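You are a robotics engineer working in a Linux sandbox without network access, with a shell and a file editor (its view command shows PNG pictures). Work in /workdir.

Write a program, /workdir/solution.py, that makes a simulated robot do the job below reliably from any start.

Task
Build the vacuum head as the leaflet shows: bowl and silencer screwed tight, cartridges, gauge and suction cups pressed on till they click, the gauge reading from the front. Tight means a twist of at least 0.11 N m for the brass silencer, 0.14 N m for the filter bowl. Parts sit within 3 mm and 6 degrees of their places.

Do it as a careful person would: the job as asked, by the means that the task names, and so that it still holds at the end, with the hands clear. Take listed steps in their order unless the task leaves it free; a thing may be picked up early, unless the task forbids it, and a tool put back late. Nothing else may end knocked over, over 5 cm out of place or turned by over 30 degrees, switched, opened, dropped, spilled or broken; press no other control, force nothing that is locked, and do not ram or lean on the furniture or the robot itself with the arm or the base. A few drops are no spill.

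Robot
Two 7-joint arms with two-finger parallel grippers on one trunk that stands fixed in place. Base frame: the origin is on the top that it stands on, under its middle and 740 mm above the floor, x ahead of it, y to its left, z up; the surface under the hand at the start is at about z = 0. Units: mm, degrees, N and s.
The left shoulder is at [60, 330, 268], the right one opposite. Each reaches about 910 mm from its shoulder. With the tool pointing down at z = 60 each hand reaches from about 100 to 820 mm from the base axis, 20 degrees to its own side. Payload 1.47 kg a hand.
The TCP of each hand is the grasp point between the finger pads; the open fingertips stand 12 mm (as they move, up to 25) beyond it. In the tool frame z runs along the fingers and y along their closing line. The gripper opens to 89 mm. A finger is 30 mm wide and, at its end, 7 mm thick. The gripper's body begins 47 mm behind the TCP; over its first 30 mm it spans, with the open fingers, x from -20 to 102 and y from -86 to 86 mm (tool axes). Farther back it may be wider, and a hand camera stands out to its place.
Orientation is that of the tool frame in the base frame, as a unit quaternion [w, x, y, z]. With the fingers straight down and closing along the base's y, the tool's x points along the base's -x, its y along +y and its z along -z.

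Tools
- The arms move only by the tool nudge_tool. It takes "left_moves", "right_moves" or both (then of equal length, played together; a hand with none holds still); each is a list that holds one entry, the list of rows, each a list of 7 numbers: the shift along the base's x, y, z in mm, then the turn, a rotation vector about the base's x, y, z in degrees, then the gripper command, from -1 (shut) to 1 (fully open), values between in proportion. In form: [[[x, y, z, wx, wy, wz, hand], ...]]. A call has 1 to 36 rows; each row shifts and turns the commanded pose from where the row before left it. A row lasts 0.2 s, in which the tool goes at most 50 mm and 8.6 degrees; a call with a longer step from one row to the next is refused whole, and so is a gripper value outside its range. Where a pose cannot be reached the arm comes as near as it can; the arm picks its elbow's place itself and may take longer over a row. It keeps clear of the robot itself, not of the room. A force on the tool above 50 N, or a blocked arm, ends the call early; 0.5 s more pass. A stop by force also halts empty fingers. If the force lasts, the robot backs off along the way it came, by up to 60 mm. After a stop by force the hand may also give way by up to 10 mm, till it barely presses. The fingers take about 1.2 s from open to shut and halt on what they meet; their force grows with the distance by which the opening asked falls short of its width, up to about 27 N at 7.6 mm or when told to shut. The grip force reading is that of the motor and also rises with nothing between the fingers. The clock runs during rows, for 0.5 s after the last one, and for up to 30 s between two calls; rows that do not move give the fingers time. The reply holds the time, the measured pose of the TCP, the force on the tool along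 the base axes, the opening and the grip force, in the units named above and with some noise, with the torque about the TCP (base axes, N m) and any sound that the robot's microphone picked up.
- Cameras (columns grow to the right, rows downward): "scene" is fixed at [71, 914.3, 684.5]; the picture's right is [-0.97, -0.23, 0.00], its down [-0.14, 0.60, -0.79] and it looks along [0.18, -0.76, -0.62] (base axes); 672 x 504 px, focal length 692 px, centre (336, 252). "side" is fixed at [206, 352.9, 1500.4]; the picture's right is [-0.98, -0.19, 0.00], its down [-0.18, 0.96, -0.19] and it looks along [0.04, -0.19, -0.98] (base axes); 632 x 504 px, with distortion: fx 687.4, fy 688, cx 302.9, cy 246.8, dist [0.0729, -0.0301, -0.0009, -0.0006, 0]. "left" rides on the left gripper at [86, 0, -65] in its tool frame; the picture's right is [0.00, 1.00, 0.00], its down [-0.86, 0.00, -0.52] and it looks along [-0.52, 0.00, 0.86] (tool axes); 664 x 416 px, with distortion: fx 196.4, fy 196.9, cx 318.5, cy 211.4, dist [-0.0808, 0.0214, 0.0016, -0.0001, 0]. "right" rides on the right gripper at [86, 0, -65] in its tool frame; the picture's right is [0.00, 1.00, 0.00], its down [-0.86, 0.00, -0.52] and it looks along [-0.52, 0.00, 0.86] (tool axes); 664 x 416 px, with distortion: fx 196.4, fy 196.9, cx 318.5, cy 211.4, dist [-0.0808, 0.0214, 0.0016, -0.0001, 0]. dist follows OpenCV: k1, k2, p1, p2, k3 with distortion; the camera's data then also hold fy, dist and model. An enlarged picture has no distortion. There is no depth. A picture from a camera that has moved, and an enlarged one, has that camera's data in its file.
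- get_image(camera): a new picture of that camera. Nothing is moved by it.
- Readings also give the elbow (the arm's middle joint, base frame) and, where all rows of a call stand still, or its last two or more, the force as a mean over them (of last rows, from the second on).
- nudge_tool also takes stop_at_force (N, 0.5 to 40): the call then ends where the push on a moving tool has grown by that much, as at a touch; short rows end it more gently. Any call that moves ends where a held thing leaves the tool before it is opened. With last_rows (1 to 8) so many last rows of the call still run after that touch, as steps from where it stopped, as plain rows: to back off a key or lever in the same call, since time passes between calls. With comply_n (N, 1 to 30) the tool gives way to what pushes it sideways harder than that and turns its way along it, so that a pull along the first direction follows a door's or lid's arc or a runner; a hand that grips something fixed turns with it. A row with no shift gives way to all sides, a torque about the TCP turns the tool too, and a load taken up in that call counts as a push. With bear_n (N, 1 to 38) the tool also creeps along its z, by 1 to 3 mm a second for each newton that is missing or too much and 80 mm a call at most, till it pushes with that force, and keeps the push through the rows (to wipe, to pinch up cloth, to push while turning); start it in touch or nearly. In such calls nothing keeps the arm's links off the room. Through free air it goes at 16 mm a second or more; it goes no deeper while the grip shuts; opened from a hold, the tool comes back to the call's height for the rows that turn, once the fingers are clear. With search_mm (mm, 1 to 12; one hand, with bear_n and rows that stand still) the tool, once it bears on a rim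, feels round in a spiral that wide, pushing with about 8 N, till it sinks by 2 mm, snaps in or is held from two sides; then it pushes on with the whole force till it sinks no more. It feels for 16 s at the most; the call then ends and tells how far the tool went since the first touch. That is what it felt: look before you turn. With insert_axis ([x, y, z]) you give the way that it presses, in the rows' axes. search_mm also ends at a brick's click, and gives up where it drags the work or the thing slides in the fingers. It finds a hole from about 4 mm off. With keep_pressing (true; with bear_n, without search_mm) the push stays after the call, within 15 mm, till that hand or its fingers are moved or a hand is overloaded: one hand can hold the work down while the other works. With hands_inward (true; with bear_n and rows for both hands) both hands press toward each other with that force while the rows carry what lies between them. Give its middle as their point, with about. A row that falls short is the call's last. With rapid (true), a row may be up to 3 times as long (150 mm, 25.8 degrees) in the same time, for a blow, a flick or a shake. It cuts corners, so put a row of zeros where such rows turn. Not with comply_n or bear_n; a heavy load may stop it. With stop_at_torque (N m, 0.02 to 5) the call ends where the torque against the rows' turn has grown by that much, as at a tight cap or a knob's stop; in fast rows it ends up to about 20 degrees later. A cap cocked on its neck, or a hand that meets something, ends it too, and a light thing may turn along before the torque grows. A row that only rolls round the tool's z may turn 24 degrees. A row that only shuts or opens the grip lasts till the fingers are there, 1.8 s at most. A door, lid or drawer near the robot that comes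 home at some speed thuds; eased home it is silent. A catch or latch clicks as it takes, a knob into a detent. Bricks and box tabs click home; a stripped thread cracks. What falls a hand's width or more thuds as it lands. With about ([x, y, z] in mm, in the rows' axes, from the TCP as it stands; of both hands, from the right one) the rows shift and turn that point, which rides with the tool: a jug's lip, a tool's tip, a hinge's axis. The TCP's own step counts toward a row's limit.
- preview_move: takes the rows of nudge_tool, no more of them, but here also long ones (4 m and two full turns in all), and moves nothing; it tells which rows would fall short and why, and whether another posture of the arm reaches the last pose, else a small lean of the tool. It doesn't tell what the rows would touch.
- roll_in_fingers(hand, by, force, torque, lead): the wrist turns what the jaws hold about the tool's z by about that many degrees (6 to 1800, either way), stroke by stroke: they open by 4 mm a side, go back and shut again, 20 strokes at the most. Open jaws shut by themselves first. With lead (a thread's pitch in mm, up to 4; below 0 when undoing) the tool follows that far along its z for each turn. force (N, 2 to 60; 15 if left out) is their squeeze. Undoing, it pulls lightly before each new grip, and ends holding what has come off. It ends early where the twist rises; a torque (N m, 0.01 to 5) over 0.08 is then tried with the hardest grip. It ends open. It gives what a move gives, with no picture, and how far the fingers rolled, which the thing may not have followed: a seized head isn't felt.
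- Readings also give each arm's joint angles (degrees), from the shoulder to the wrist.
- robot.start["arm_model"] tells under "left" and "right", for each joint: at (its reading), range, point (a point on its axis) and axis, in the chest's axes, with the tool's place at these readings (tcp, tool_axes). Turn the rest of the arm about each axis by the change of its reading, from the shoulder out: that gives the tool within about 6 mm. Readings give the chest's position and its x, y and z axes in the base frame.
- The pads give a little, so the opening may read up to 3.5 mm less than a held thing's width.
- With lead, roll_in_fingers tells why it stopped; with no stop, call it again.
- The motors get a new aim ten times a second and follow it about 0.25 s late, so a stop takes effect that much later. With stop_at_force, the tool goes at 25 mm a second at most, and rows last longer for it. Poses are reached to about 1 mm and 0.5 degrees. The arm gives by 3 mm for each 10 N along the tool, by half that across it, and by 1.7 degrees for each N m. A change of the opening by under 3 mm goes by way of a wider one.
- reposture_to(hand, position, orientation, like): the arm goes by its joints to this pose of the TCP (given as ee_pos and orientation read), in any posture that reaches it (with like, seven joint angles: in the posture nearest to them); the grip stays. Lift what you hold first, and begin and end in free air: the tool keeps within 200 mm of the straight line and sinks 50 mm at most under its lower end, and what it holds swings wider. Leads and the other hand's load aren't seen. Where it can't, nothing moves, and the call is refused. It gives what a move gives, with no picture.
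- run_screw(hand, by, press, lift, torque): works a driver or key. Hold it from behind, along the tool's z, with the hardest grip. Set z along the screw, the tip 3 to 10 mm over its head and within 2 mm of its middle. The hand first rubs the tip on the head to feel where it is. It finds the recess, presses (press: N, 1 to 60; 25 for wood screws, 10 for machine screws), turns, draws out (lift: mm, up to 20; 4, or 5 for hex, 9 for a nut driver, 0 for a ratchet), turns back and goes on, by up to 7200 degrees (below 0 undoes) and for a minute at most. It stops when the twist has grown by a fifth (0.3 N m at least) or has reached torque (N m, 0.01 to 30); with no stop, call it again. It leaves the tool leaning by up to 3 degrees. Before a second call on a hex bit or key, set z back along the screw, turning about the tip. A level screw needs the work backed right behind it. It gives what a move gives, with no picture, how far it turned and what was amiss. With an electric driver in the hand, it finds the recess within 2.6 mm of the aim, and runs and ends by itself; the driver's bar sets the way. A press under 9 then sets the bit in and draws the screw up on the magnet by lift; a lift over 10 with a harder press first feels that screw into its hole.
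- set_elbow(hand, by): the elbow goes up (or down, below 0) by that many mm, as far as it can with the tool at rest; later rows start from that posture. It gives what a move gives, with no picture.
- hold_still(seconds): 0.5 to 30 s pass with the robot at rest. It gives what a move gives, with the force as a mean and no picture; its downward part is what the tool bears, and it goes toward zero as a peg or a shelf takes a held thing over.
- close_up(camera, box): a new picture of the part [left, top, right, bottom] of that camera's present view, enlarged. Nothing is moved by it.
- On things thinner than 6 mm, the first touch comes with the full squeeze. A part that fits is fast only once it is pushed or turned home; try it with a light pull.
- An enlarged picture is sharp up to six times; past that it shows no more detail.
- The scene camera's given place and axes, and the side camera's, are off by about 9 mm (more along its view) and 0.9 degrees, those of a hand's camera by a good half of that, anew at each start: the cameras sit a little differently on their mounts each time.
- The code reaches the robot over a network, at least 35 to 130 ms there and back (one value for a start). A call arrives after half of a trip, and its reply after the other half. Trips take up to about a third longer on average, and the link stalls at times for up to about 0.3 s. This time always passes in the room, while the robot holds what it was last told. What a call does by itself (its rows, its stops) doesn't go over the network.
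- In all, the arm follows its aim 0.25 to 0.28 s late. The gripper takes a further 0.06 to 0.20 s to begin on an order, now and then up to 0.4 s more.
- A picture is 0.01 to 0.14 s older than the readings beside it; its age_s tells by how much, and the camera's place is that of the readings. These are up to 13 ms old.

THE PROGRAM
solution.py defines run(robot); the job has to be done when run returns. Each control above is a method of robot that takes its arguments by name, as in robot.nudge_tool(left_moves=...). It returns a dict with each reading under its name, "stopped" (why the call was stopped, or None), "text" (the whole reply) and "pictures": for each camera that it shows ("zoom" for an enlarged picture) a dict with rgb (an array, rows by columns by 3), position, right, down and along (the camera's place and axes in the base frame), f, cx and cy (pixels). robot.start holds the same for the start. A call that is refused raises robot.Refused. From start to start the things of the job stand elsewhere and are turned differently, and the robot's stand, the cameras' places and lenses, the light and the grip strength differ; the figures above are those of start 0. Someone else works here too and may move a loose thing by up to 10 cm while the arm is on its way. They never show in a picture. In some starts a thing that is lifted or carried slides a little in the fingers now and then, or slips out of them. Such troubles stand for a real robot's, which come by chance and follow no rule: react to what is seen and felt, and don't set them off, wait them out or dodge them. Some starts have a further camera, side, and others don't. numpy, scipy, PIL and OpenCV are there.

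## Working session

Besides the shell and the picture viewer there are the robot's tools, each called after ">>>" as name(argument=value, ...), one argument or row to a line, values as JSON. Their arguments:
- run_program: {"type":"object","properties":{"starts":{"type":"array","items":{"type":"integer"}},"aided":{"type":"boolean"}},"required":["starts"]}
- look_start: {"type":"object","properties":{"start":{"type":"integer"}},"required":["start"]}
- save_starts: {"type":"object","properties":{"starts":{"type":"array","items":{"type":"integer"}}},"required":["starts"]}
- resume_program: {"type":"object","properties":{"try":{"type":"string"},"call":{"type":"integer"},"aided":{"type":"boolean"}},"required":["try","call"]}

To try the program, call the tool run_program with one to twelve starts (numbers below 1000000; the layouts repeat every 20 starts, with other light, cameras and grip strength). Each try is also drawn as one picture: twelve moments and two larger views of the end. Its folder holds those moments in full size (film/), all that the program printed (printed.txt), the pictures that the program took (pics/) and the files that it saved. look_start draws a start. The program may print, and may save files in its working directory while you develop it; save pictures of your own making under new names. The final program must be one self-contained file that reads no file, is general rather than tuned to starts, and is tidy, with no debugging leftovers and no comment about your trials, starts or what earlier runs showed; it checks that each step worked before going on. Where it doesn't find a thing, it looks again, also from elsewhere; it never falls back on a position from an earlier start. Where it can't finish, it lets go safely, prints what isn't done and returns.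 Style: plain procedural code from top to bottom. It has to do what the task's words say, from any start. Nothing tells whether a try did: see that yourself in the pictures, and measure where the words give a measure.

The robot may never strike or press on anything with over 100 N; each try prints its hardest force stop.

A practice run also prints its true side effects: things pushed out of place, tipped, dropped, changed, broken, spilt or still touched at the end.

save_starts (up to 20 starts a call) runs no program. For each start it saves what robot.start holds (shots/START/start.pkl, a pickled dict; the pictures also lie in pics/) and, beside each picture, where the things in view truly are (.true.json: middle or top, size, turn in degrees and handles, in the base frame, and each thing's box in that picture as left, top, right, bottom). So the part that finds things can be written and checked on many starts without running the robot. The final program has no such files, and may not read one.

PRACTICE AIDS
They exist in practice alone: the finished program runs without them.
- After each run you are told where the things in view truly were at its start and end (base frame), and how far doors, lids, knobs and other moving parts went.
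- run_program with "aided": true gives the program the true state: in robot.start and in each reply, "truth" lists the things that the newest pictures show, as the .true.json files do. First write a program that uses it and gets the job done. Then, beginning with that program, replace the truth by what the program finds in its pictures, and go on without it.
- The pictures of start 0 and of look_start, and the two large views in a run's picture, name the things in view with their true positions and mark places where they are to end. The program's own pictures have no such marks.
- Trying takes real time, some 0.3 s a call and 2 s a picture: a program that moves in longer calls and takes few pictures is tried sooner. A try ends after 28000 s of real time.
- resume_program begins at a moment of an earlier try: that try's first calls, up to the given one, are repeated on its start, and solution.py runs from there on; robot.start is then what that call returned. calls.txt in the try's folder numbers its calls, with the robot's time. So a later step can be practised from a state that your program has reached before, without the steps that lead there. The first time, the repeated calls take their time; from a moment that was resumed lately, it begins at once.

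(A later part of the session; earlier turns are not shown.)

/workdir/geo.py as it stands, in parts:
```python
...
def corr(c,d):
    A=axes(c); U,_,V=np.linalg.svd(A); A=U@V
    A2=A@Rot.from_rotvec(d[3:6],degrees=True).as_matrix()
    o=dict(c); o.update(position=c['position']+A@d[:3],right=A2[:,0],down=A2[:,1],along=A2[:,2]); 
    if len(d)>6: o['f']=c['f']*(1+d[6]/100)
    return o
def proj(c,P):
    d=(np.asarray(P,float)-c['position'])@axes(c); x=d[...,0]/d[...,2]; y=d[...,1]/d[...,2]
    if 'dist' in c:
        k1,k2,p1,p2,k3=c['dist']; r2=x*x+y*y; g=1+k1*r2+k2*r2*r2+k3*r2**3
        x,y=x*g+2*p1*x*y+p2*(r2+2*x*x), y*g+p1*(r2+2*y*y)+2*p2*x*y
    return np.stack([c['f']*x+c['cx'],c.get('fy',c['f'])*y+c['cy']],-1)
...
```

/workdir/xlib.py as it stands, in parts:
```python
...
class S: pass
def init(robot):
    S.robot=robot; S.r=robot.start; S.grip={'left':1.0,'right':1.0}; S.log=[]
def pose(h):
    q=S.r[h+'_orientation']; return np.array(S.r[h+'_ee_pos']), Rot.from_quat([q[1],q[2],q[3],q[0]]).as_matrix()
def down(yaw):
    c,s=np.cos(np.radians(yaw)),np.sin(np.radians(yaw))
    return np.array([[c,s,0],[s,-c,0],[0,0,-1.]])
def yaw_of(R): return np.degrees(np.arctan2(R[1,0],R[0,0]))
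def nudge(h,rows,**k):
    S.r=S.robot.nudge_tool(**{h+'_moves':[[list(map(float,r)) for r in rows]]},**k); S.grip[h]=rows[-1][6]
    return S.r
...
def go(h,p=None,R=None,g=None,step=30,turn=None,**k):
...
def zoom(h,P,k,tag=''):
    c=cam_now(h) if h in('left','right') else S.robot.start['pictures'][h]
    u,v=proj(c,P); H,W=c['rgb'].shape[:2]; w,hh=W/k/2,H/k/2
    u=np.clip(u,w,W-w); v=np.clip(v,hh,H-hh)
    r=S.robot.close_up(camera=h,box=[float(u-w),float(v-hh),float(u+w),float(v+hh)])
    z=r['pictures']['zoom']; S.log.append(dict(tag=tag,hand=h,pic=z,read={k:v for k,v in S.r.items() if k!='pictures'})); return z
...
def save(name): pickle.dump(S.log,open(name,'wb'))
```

View /tmp/a.png

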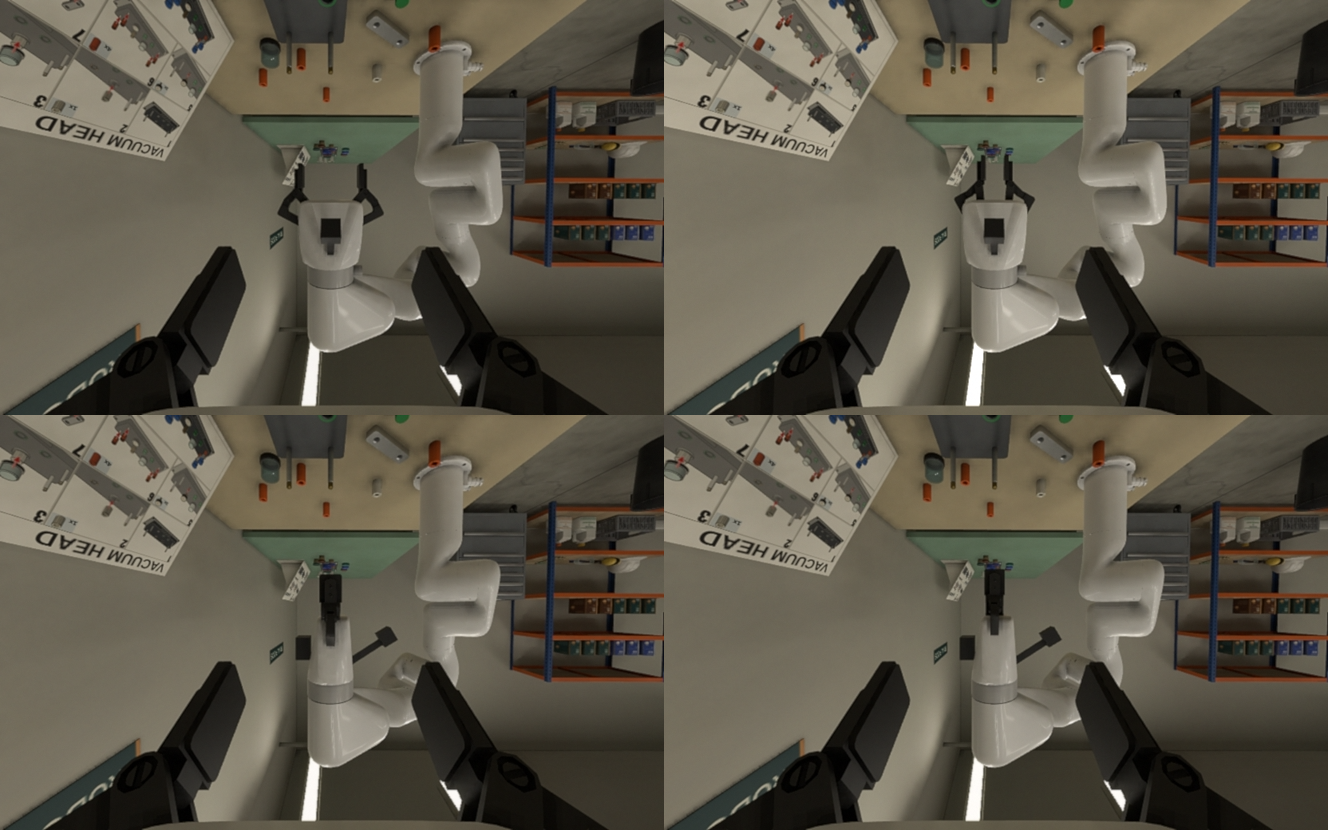

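View /tmp/b.png

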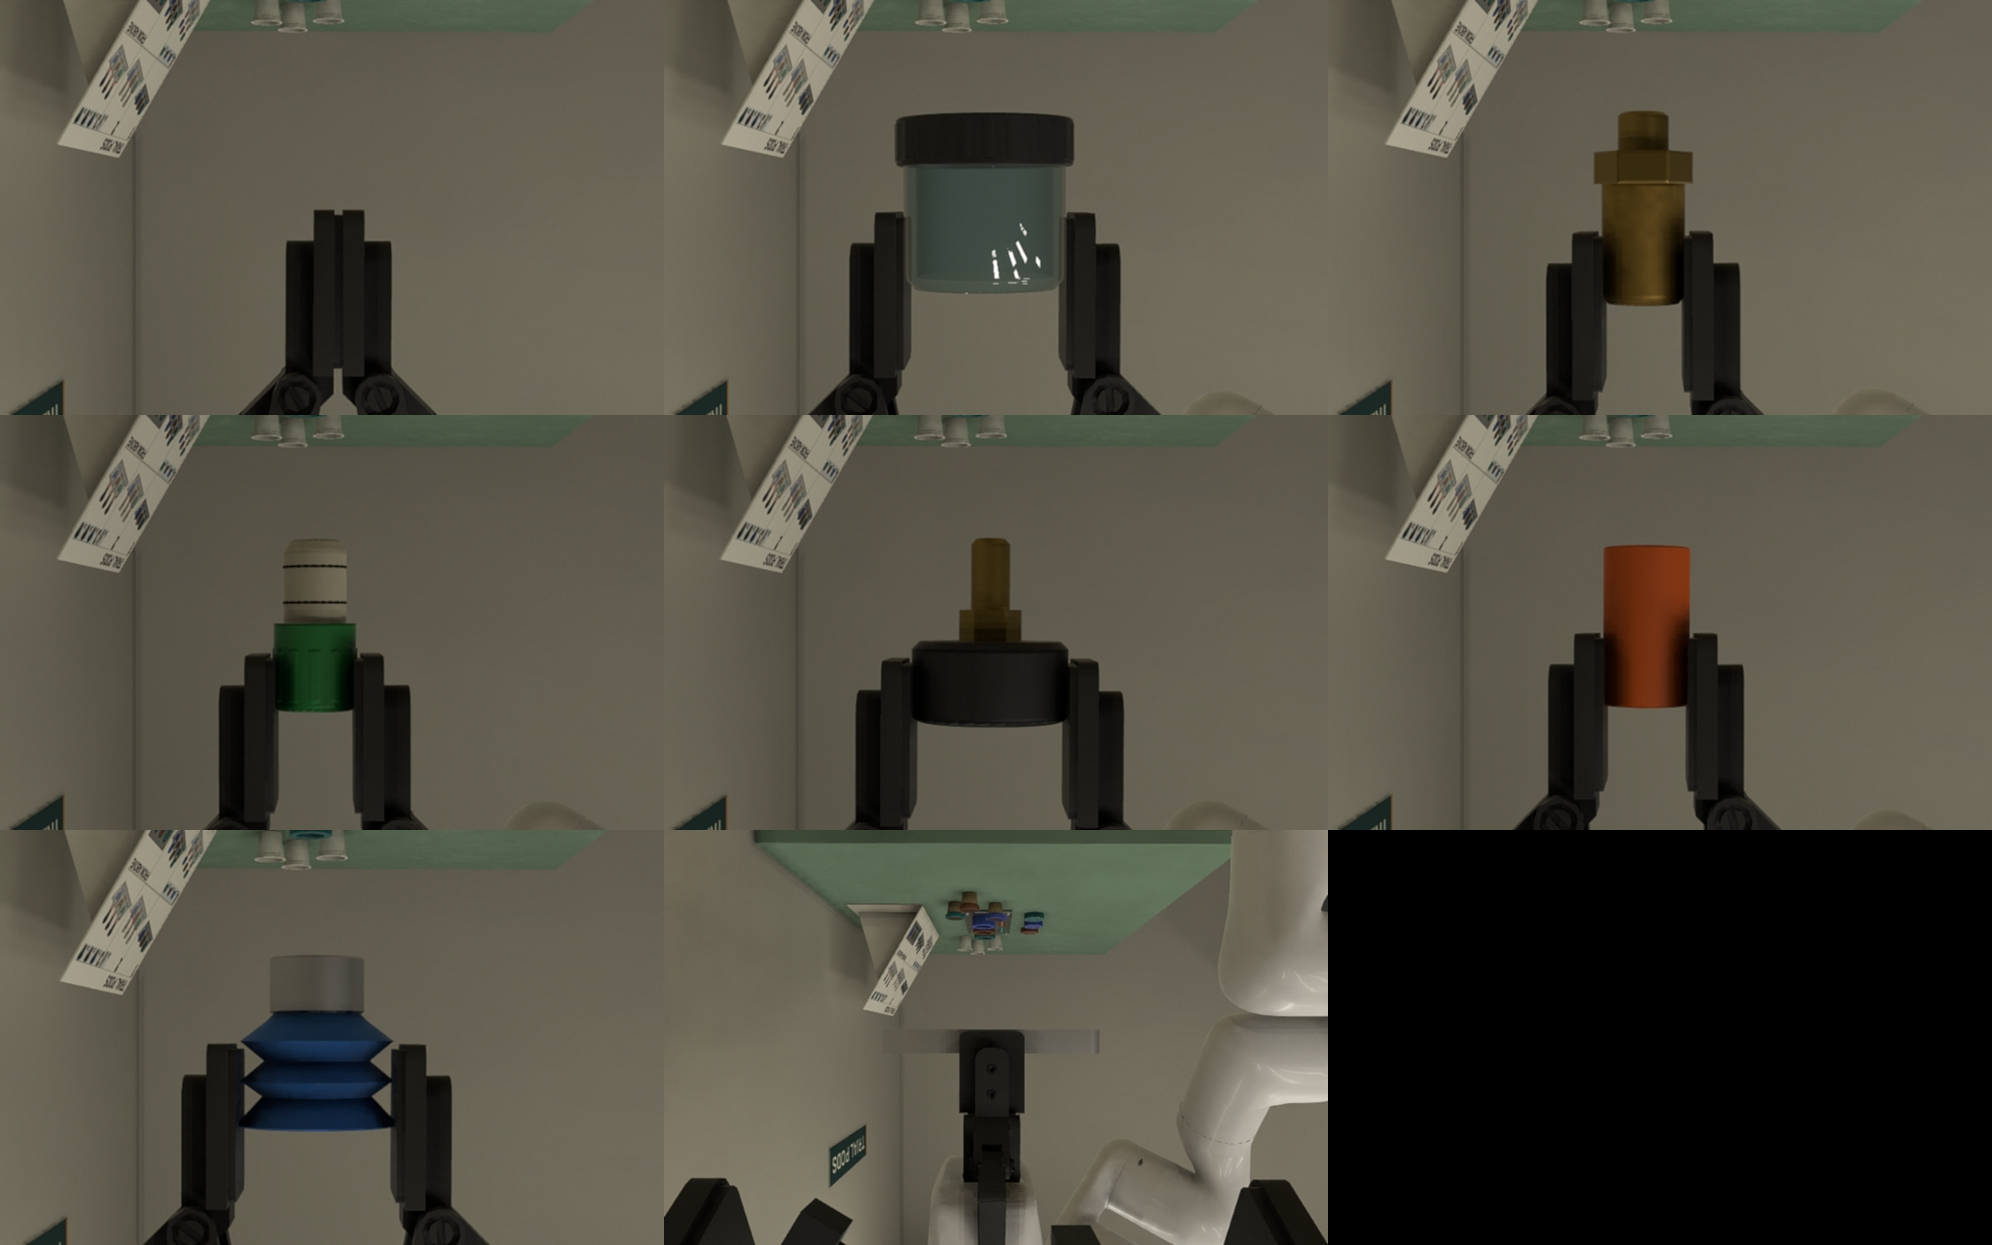

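```bash
cd /workdir
cat > /tmp/t.py <<'E'
import sys; sys.path.insert(0,'/workdir')
from geo import *
d=pickle.load(open('/tmp/d0.pkl','rb'))
L0=pickle.load(open('runs/003_start0/log.pkl','rb'))+pickle.load(open('runs/004_start0/log.pkl','rb'))
Z=[corr(l['pic'],d) for l in L0 if l['hand']=='left']
# brass tips by colour centroid
th=np.radians(0.29); C=np.array([368.4,49.4]); Rm=np.array([[np.cos(th),-np.sin(th)],[np.sin(th),np.cos(th)]])
tiles=[]
for sx,sy in ((-1,1),(1,1),(-1,-1),(1,-1)):
    P=np.r_[C+Rm@[37*sx,134.5*sy],120]
    row=[]
    for c in Z:
        if 'dist' in c: continue
        uv=proj(c,P)
        if 12<uv[0]<652 and 12<uv[1]<403 and len(row)<4:
            k=8; M=np.array([[k,0,150-k*uv[0]],[0,k,150-k*uv[1]]]); t=cv2.warpAffine(c['rgb'],M,(300,300),flags=cv2.INTER_CUBIC)
            for z,r in ((123,4.5),(113,5),(103,5)):
                a=np.linspace(0,6.283,24); q=(proj(c,np.c_[P[0]+r*np.cos(a),P[1]+r*np.sin(a),z+0*a])-uv)*k+150
                for x in q: cv2.circle(t,tuple(np.round(x).astype(int)),1,(255,0,255),-1)
            row.append(t)
    while len(row)<4: row.append(np.zeros((300,300,3),np.uint8))
    tiles.append(np.hstack(row))
cv2.imwrite('/tmp/a.png',np.vstack(tiles)[...,::-1])
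E
python3 /tmp/t.py; python3 - <<E
import pickle,cv2,numpy as np
L=pickle.load(open('runs/005_start0/log.pkl','rb'))
ims=[cv2.resize(l['pic']['rgb'],(498,311)) for l in L if l['tag'].startswith(('pre','grip'))]
cv2.imwrite('/tmp/b.png',np.vstack([np.hstack(ims[i:i+4]) for i in range(0,len(ims),4)])[...,::-1])
E
```

```text
(no output)
```

View /tmp/a.png

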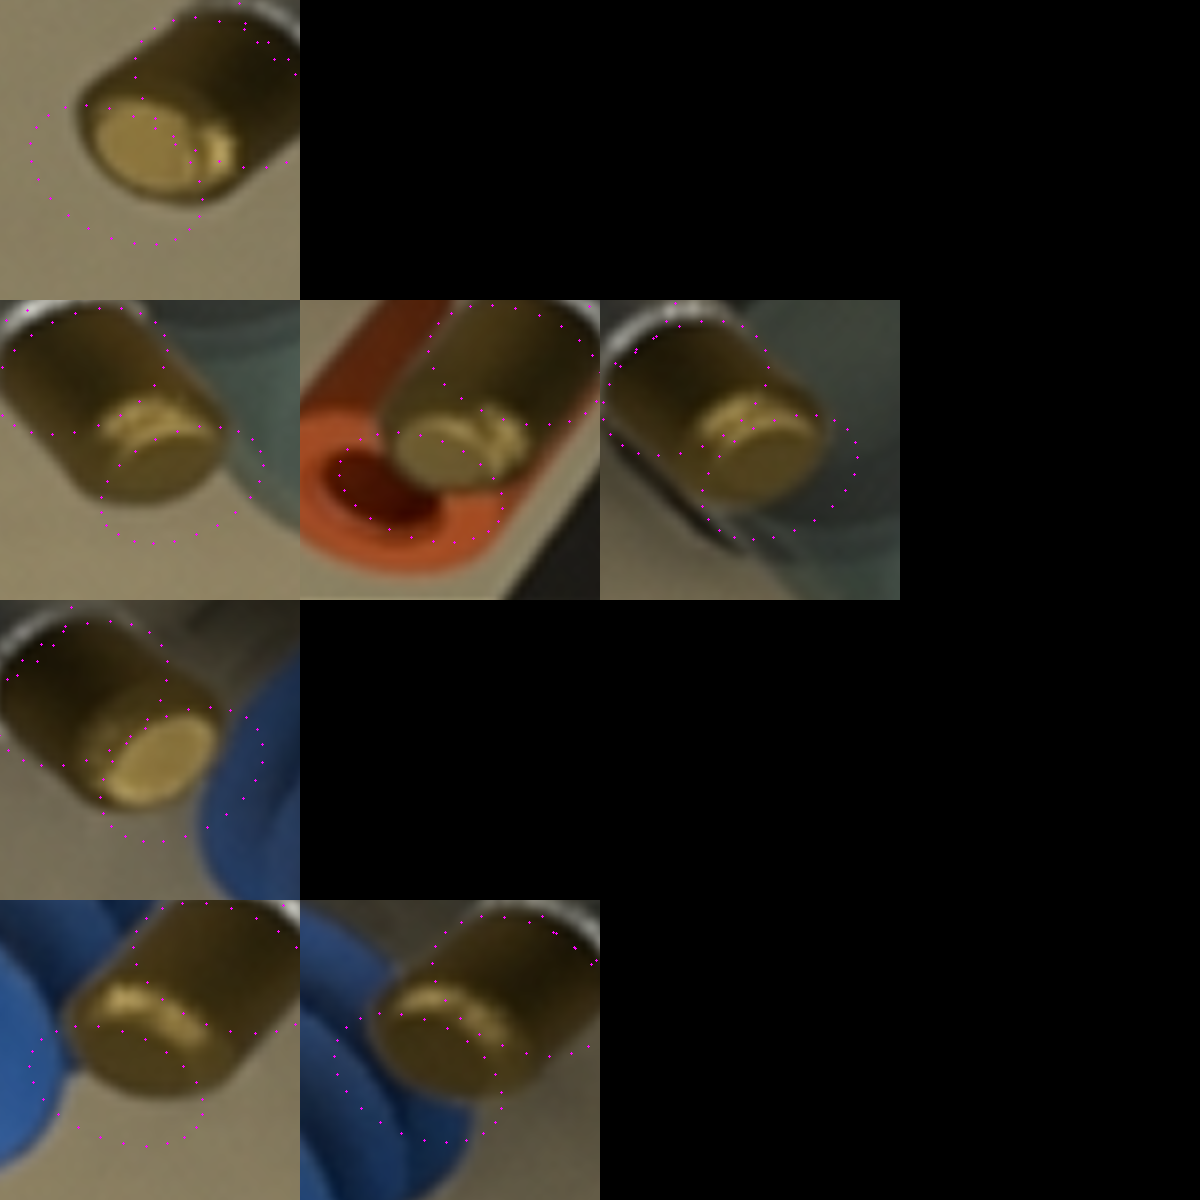

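View /tmp/b.png

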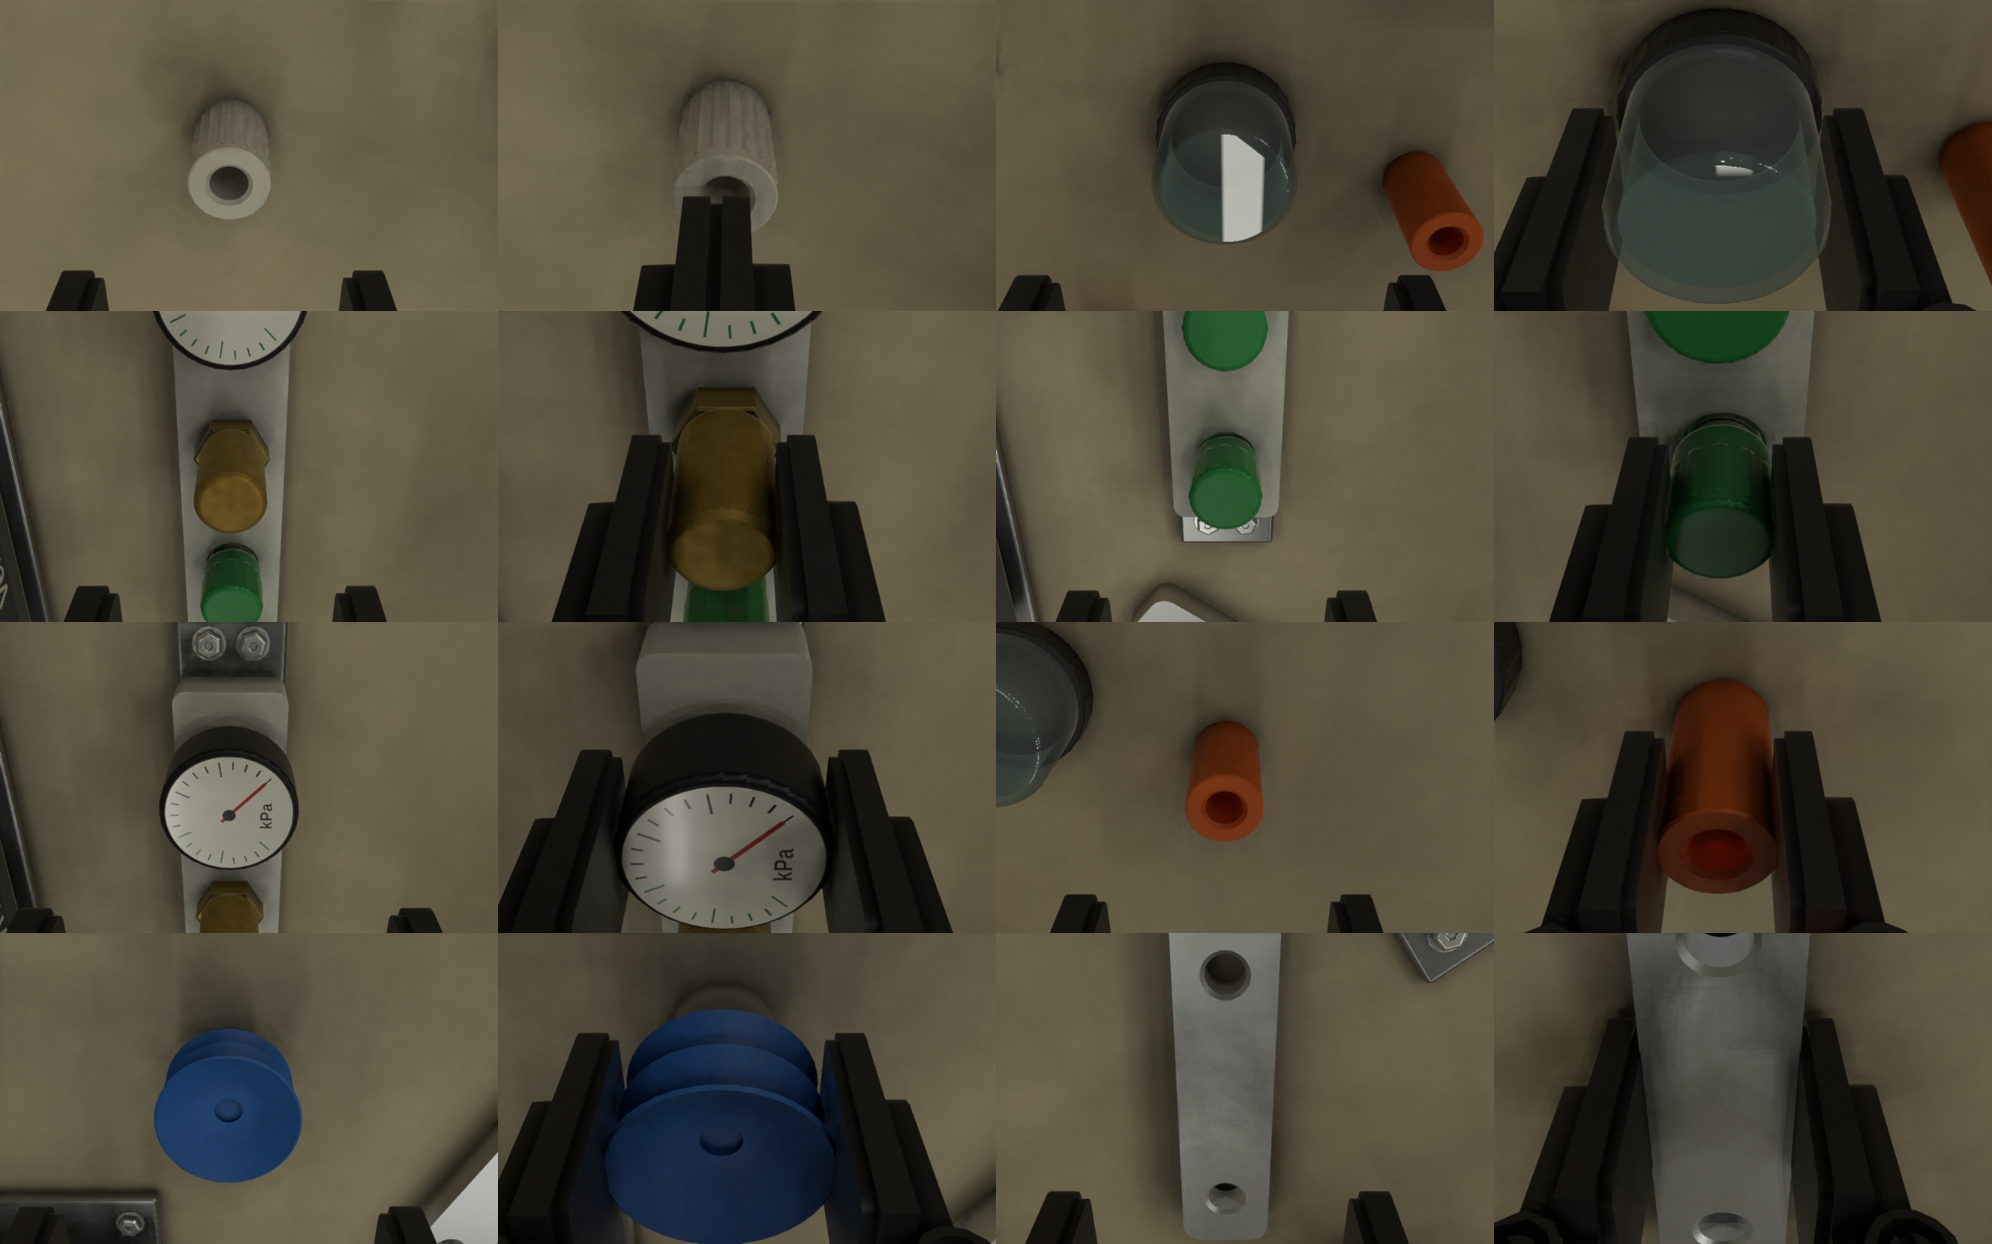

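```bash
cd /workdir
cat > /tmp/body.py <<'E'
def run(robot):
    init(robot)
    T=robot.start['truth']
    def th(n,i=0): return [t for t in T if n in t['name']][i]
    h='left'
    def G(mm): return mm/89*2-1
    def tip(g): return 59.1+np.sqrt(55**2-(g/2-9)**2)+61-150
    a=np.radians(.29)
    def B(x,y): return np.array([368.4+x*np.cos(a)-y*np.sin(a),49.4+y*np.cos(a)+x*np.sin(a)])
    def say(tag,n,xy):
        r=S.r; p,R=pose(h); ts=[t for t in r['truth'] if n in t['name']]
        t=min(ts,key=lambda t:np.hypot(*(np.array(t['centre'][:2])-xy))) if ts else {}
        extra={k:v for k,v in r.items() if not k.startswith(('left_','right','chest','left joints')) and k not in('text','truth','pictures','clock','stopped')}
        print(f"{n} {tag} t{r['clock']} d{(p[:2]-xy).round(1)} z{p[2]} yaw{yaw_of(R):.0f} F{r['left_contact_force']} Tz{r['left_wrist_torque'][2]} gap{r['left_finger_gap']} | {t.get('centre')} {t.get('foot_top_z')} y{t.get('yaw')} t{t.get('tilt')} |",(r['stopped'] or '')[:90],extra)
    def fine(p,R):
        for k in range(4):
            q,Q=pose(h); e=p-q
            if np.linalg.norm(e[:2])<.4 and k: break
            go(h,q+e*.8,R)
    go('right',[300,-520,380])
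    def pitch(yaw,deg): return down(yaw)@Rot.from_rotvec([0,deg,0],degrees=True).as_matrix()
    jobs=[('element',0,24,20,372,-15,B(30,45),73,51,360),
          ('bowl',0,40,22,270,0,B(30,45),87,51,270),
          ('silencer',0,21,35,270,0,B(34,-35),51,41,270),
          ('cartridge',0,21,31,270,0,B(-32,68),51,28,270),
          ('gauge',0,40,33,270,0,B(-30,-64),51,32,270),
          ('sleeve',2,22,22,270,0,B(37,134.5),120,51,180),
          ('sleeve',3,22,22,270,0,B(-37,134.5),120,51,180),
          ('bar',0,28,2,323,0,B(0,134.5),120,91,360),
          ('cup',0,40,19,270,0,B(37,134.5),120,103,180)]
    for n,i,w,zt,yaw,pt,xy,rim,seat,yaw2 in jobs:
        t=th(n,i); p=np.array(t['centre']); foot=t['foot_top_z'][0]
        R=pitch(yaw,pt); R2=pitch(yaw2,pt)
        tcp=np.array([p[0],p[1],zt+(4 if pt else 0)])-R[:,2]*tip(w)
        go(h,R=down(270),p=[330,200,240]); go(h,[tcp[0],tcp[1],240],R,g=G(w+16))
        go(h,tcp+[0,0,40],R); fine(tcp+[0,0,40],R); go(h,tcp,R,step=5); fine(tcp,R); nudge(h,[[0,0,0,0,0,0,-1]]); say('grip',n,p[:2])
        q,Q=pose(h); inh=Q.T@(np.array([p[0],p[1],foot])-q); inh[1]=0; print('inhand',inh.round(1))
        go(h,q+[0,0,40],step=5); go(h,[q[0],q[1],240]); go(h,[330,200,240],pitch(270,pt))
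        at=lambda z: np.r_[xy,z]-R2@inh
        go(h,np.r_[at(0)[:2],240],R2); go(h,at(rim+5),R2); fine(at(rim+5),R2); say('hover',n,at(0)[:2]); print('seat tcp z',at(seat)[2].round(1),'rim',at(rim)[2].round(1))
        zoom(h,np.r_[xy,rim+15],3.5,'hover_'+n)
        d=rim+5-seat+4
        while d>0:
            k=min(36,int(np.ceil(d/1.5))); nudge(h,[[0,0,-1.5,0,0,0,-1]]*k,stop_at_force=6); d-=k*1.5; say('down',n,at(0)[:2])
            if S.r['stopped']: break
        if n in('bowl','silencer'):
            nudge(h,[[0,0,0,0,0,0,-1]]*4,bear_n=5); say('bear5',n,at(0)[:2])
            for k in range(8):
                S.r=robot.roll_in_fingers(hand=h,by=180,force=27,torque=.18 if n=='bowl' else .15,lead=1.5); say('roll',n,at(0)[:2])
                if k==0: print(S.r['text'][-600:])
                if 'twist' in S.r['text']: print(S.r['text'][-500:]); break
        else:
            for f in ((5,10) if n in('element','sleeve','bar') else (8,12,16,20,25,30)):
                nudge(h,[[0,0,0,0,0,0,-1]]*6,bear_n=f); say('bear%d'%f,n,at(0)[:2])
                if 'click' in S.r['text']: print(S.r['text'][-300:]); break
        nudge(h,[[0,0,0,0,0,0,G(w+12)]]); q,Q=pose(h); go(h,q+[0,0,70],step=10); say('off',n,xy); zoom(h,np.r_[xy,rim],3,'off_'+n); go(h,[q[0],q[1],240])
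    save('log.pkl')
E
cat xlib.py /tmp/body.py > solution.py
```

```text
(no output)
```

>>> run_program(
  starts=[0],
  aided=true,
)

```text
start 0: the program ran to its end; ended at 622 s after 268 calls; force stops 0; side effects: none; picture: runs/006_start0/film.png
truly, at the start (base frame, mm): filter element middle [210.0, 363.0, 18.0], turned 31.0 degrees; orange buffer sleeve middle [120.0, 239.0, 20.0], turned -164.0 degrees; orange buffer sleeve middle [345.0, 479.0, 20.0], turned -87.0 degrees; orange buffer sleeve middle [400.0, 305.0, 20.0], turned -50.0 degrees; orange buffer sleeve middle [515.0, 383.0, 20.0], turned -85.0 degrees; tie bar middle [214.0, 236.0, 6.0], turned -127.0 degrees; tie bar middle [173.0, -147.0, 6.0], turned 153.0 degrees; ejector cartridge middle [223.0, 128.0, 26.0], turned -90.0 degrees; ejector cartridge middle [223.0, 80.0, 26.0], turned -90.0 degrees; brass silencer middle [223.0, 32.0, 34.0], turned -90.0 degrees; vacuum gauge middle [223.0, -24.0, 27.0], turned -90.0 degrees; filter bowl middle [467.0, 285.0, 22.0], turned 103.0 degrees; blue suction cup middle [275.0, -190.0, 21.0], turned -88.0 degrees; blue suction cup middle [388.0, -215.0, 21.0], turned -104.0 degrees; blue suction cup middle [470.0, -187.0, 21.0], turned 101.0 degrees; blue suction cup middle [563.0, -272.0, 21.0], turned -41.0 degrees
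truly, at the end (base frame, mm): filter element middle [398.0, 95.0, 68.0], turned 18.0 degrees; orange buffer sleeve middle [120.0, 239.0, 20.0], turned -164.0 degrees; orange buffer sleeve middle [345.0, 479.0, 20.0], turned -87.0 degrees; orange buffer sleeve middle [327.0, 264.0, 20.0], turned -51.0 degrees; orange buffer sleeve middle [331.0, 185.0, 70.0], turned -175.0 degrees; tie bar middle [368.0, 185.0, 93.0], turned -90.0 degrees; tie bar middle [173.0, -147.0, 6.0], turned 153.0 degrees; ejector cartridge middle [336.0, 118.0, 51.0], turned -90.0 degrees; ejector cartridge middle [223.0, 80.0, 26.0], turned -90.0 degrees; brass silencer middle [402.0, 15.0, 64.0], turned 167.0 degrees; vacuum gauge middle [338.0, -14.0, 55.0], turned -90.0 degrees; filter bowl middle [398.0, 95.0, 72.0], turned 112.0 degrees; blue suction cup middle [405.0, 185.0, 124.0], turned -178.0 degrees; blue suction cup middle [388.0, -215.0, 21.0], turned -104.0 degrees; blue suction cup middle [470.0, -187.0, 21.0], turned 101.0 degrees; blue suction cup middle [563.0, -272.0, 21.0], turned -41.0 degrees
 | [368.0, 184.0, 131.0] [125.0, 137.0] y-90.0 t0 |  {}
seat tcp z 117.3 rim 146.3
bar down t564.4 d[0.5 0.7] z135.2 yaw0 F[-0.3, 0.3, -0.3] Tz0.05 gap28.1 | [368.0, 184.0, 115.0] [109.0, 121.0] y-90.0 t0 | stopped in row 14 (left hand): the force on the tool changed by as much as was asked; the  {'stopped in row 14 (left hand)': "the force on the tool changed by as much as was asked; the commanded pose now lies on the row's line, as far along as the tool got"}
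bar bear5 t566.1 d[0.6 0.5] z135.2 yaw0 F[-3.4, 4.2, 5.7] Tz0.04 gap28.1 | [368.0, 184.0, 115.0] [109.0, 121.0] y-90.0 t0 |  {}
bar bear10 t567.9 d[0.9 0.5] z131.1 yaw0 F[0.3, 1.3, -1.7] Tz0.02 gap28.1 | [368.0, 184.0, 111.0] [104.0, 117.0] y-90.0 t0 |  {}
bar off t570.8 d[1.  0.3] z200.6 yaw0 F[-0.5, -0.4, 0.1] Tz-0.01 gap39.7 | [368.0, 185.0, 93.0] [82.0, 105.0] y-90.0 t6 |  {}
cup grip t589.4 d[ 0.3 -0.2] z43.5 yaw-90 F[-0.5, 0.1, 0.5] Tz0.02 gap40.7 | [275.0, -190.0, 21.0] [0.0, 43.0] y-88.0 t0 |  {}
inhand [-0.1  0.  43.5]
cup hover t603.7 d[-1.  -0.8] z169.4 yaw180 F[-0.1, 0.3, 0.2] Tz-0.01 gap40.7 | [404.0, 184.0, 147.0] [126.0, 169.0] y-178.0 t1 |  {}
seat tcp z 146.5 rim 163.5
cup down t607.2 d[-0.4  0.6] z152.3 yaw180 F[3.1, 0.0, 0.2] Tz0.0 gap40.7 | [404.0, 185.0, 130.0] [108.0, 152.0] y-178.0 t1 | stopped in row 14 (left hand): the force on the tool changed by as much as was asked; the  {'stopped in row 14 (left hand)': "the force on the tool changed by as much as was asked; the commanded pose now lies on the row's line, as far along as the tool got"}
cup bear8 t608.9 d[-0.3  0.5] z149.9 yaw-180 F[2.3, 0.4, 1.5] Tz-0.04 gap40.7 | [405.0, 185.0, 128.0] [106.0, 150.0] y-178.0 t1 |  {}
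cup bear12 t610.7 d[0.5 0.5] z145.8 yaw-180 F[1.0, 3.2, 12.0] Tz-0.03 gap40.7 | [405.0, 185.0, 124.0] [102.0, 145.0] y-178.0 t0 |  {'heard': 'snap'}
cup bear16 t612.4 d[0.5 0.5] z145.8 yaw-180 F[-2.4, 5.3, 16.8] Tz-0.05 gap40.7 | [405.0, 185.0, 124.0] [102.0, 145.0] y-178.0 t0 |  {}
cup bear20 t614.2 d[0.5 0.5] z145.7 yaw-180 F[-1.7, 5.4, 19.6] Tz-0.04 gap40.7 | [405.0, 185.0, 124.0] [102.0, 145.0] y-178.0 t0 |  {}
cup bear25 t615.9 d[0.6 0.5] z145.7 yaw-180 F[-7.1, 9.2, 27.3] Tz0.02 gap40.7 | [405.0, 185.0, 124.0] [102.0, 145.0] y-178.0 t0 |  {}
cup bear30 t617.7 d[0.6 0.5] z145.5 yaw-180 F[-7.0, 9.2, 31.2] Tz-0.02 gap40.7 | [405.0, 185.0, 124.0] [102.0, 145.0] y-178.0 t0 |  {}
cup off t621.2 d[-2.5  1.4] z203.2 yaw-180 F[-0.3, 0.1, 0.4] Tz0.01 gap51.4 | [405.0, 185.0, 124.0] [102.0, 145.0] y-178.0 t0 |  {}
```

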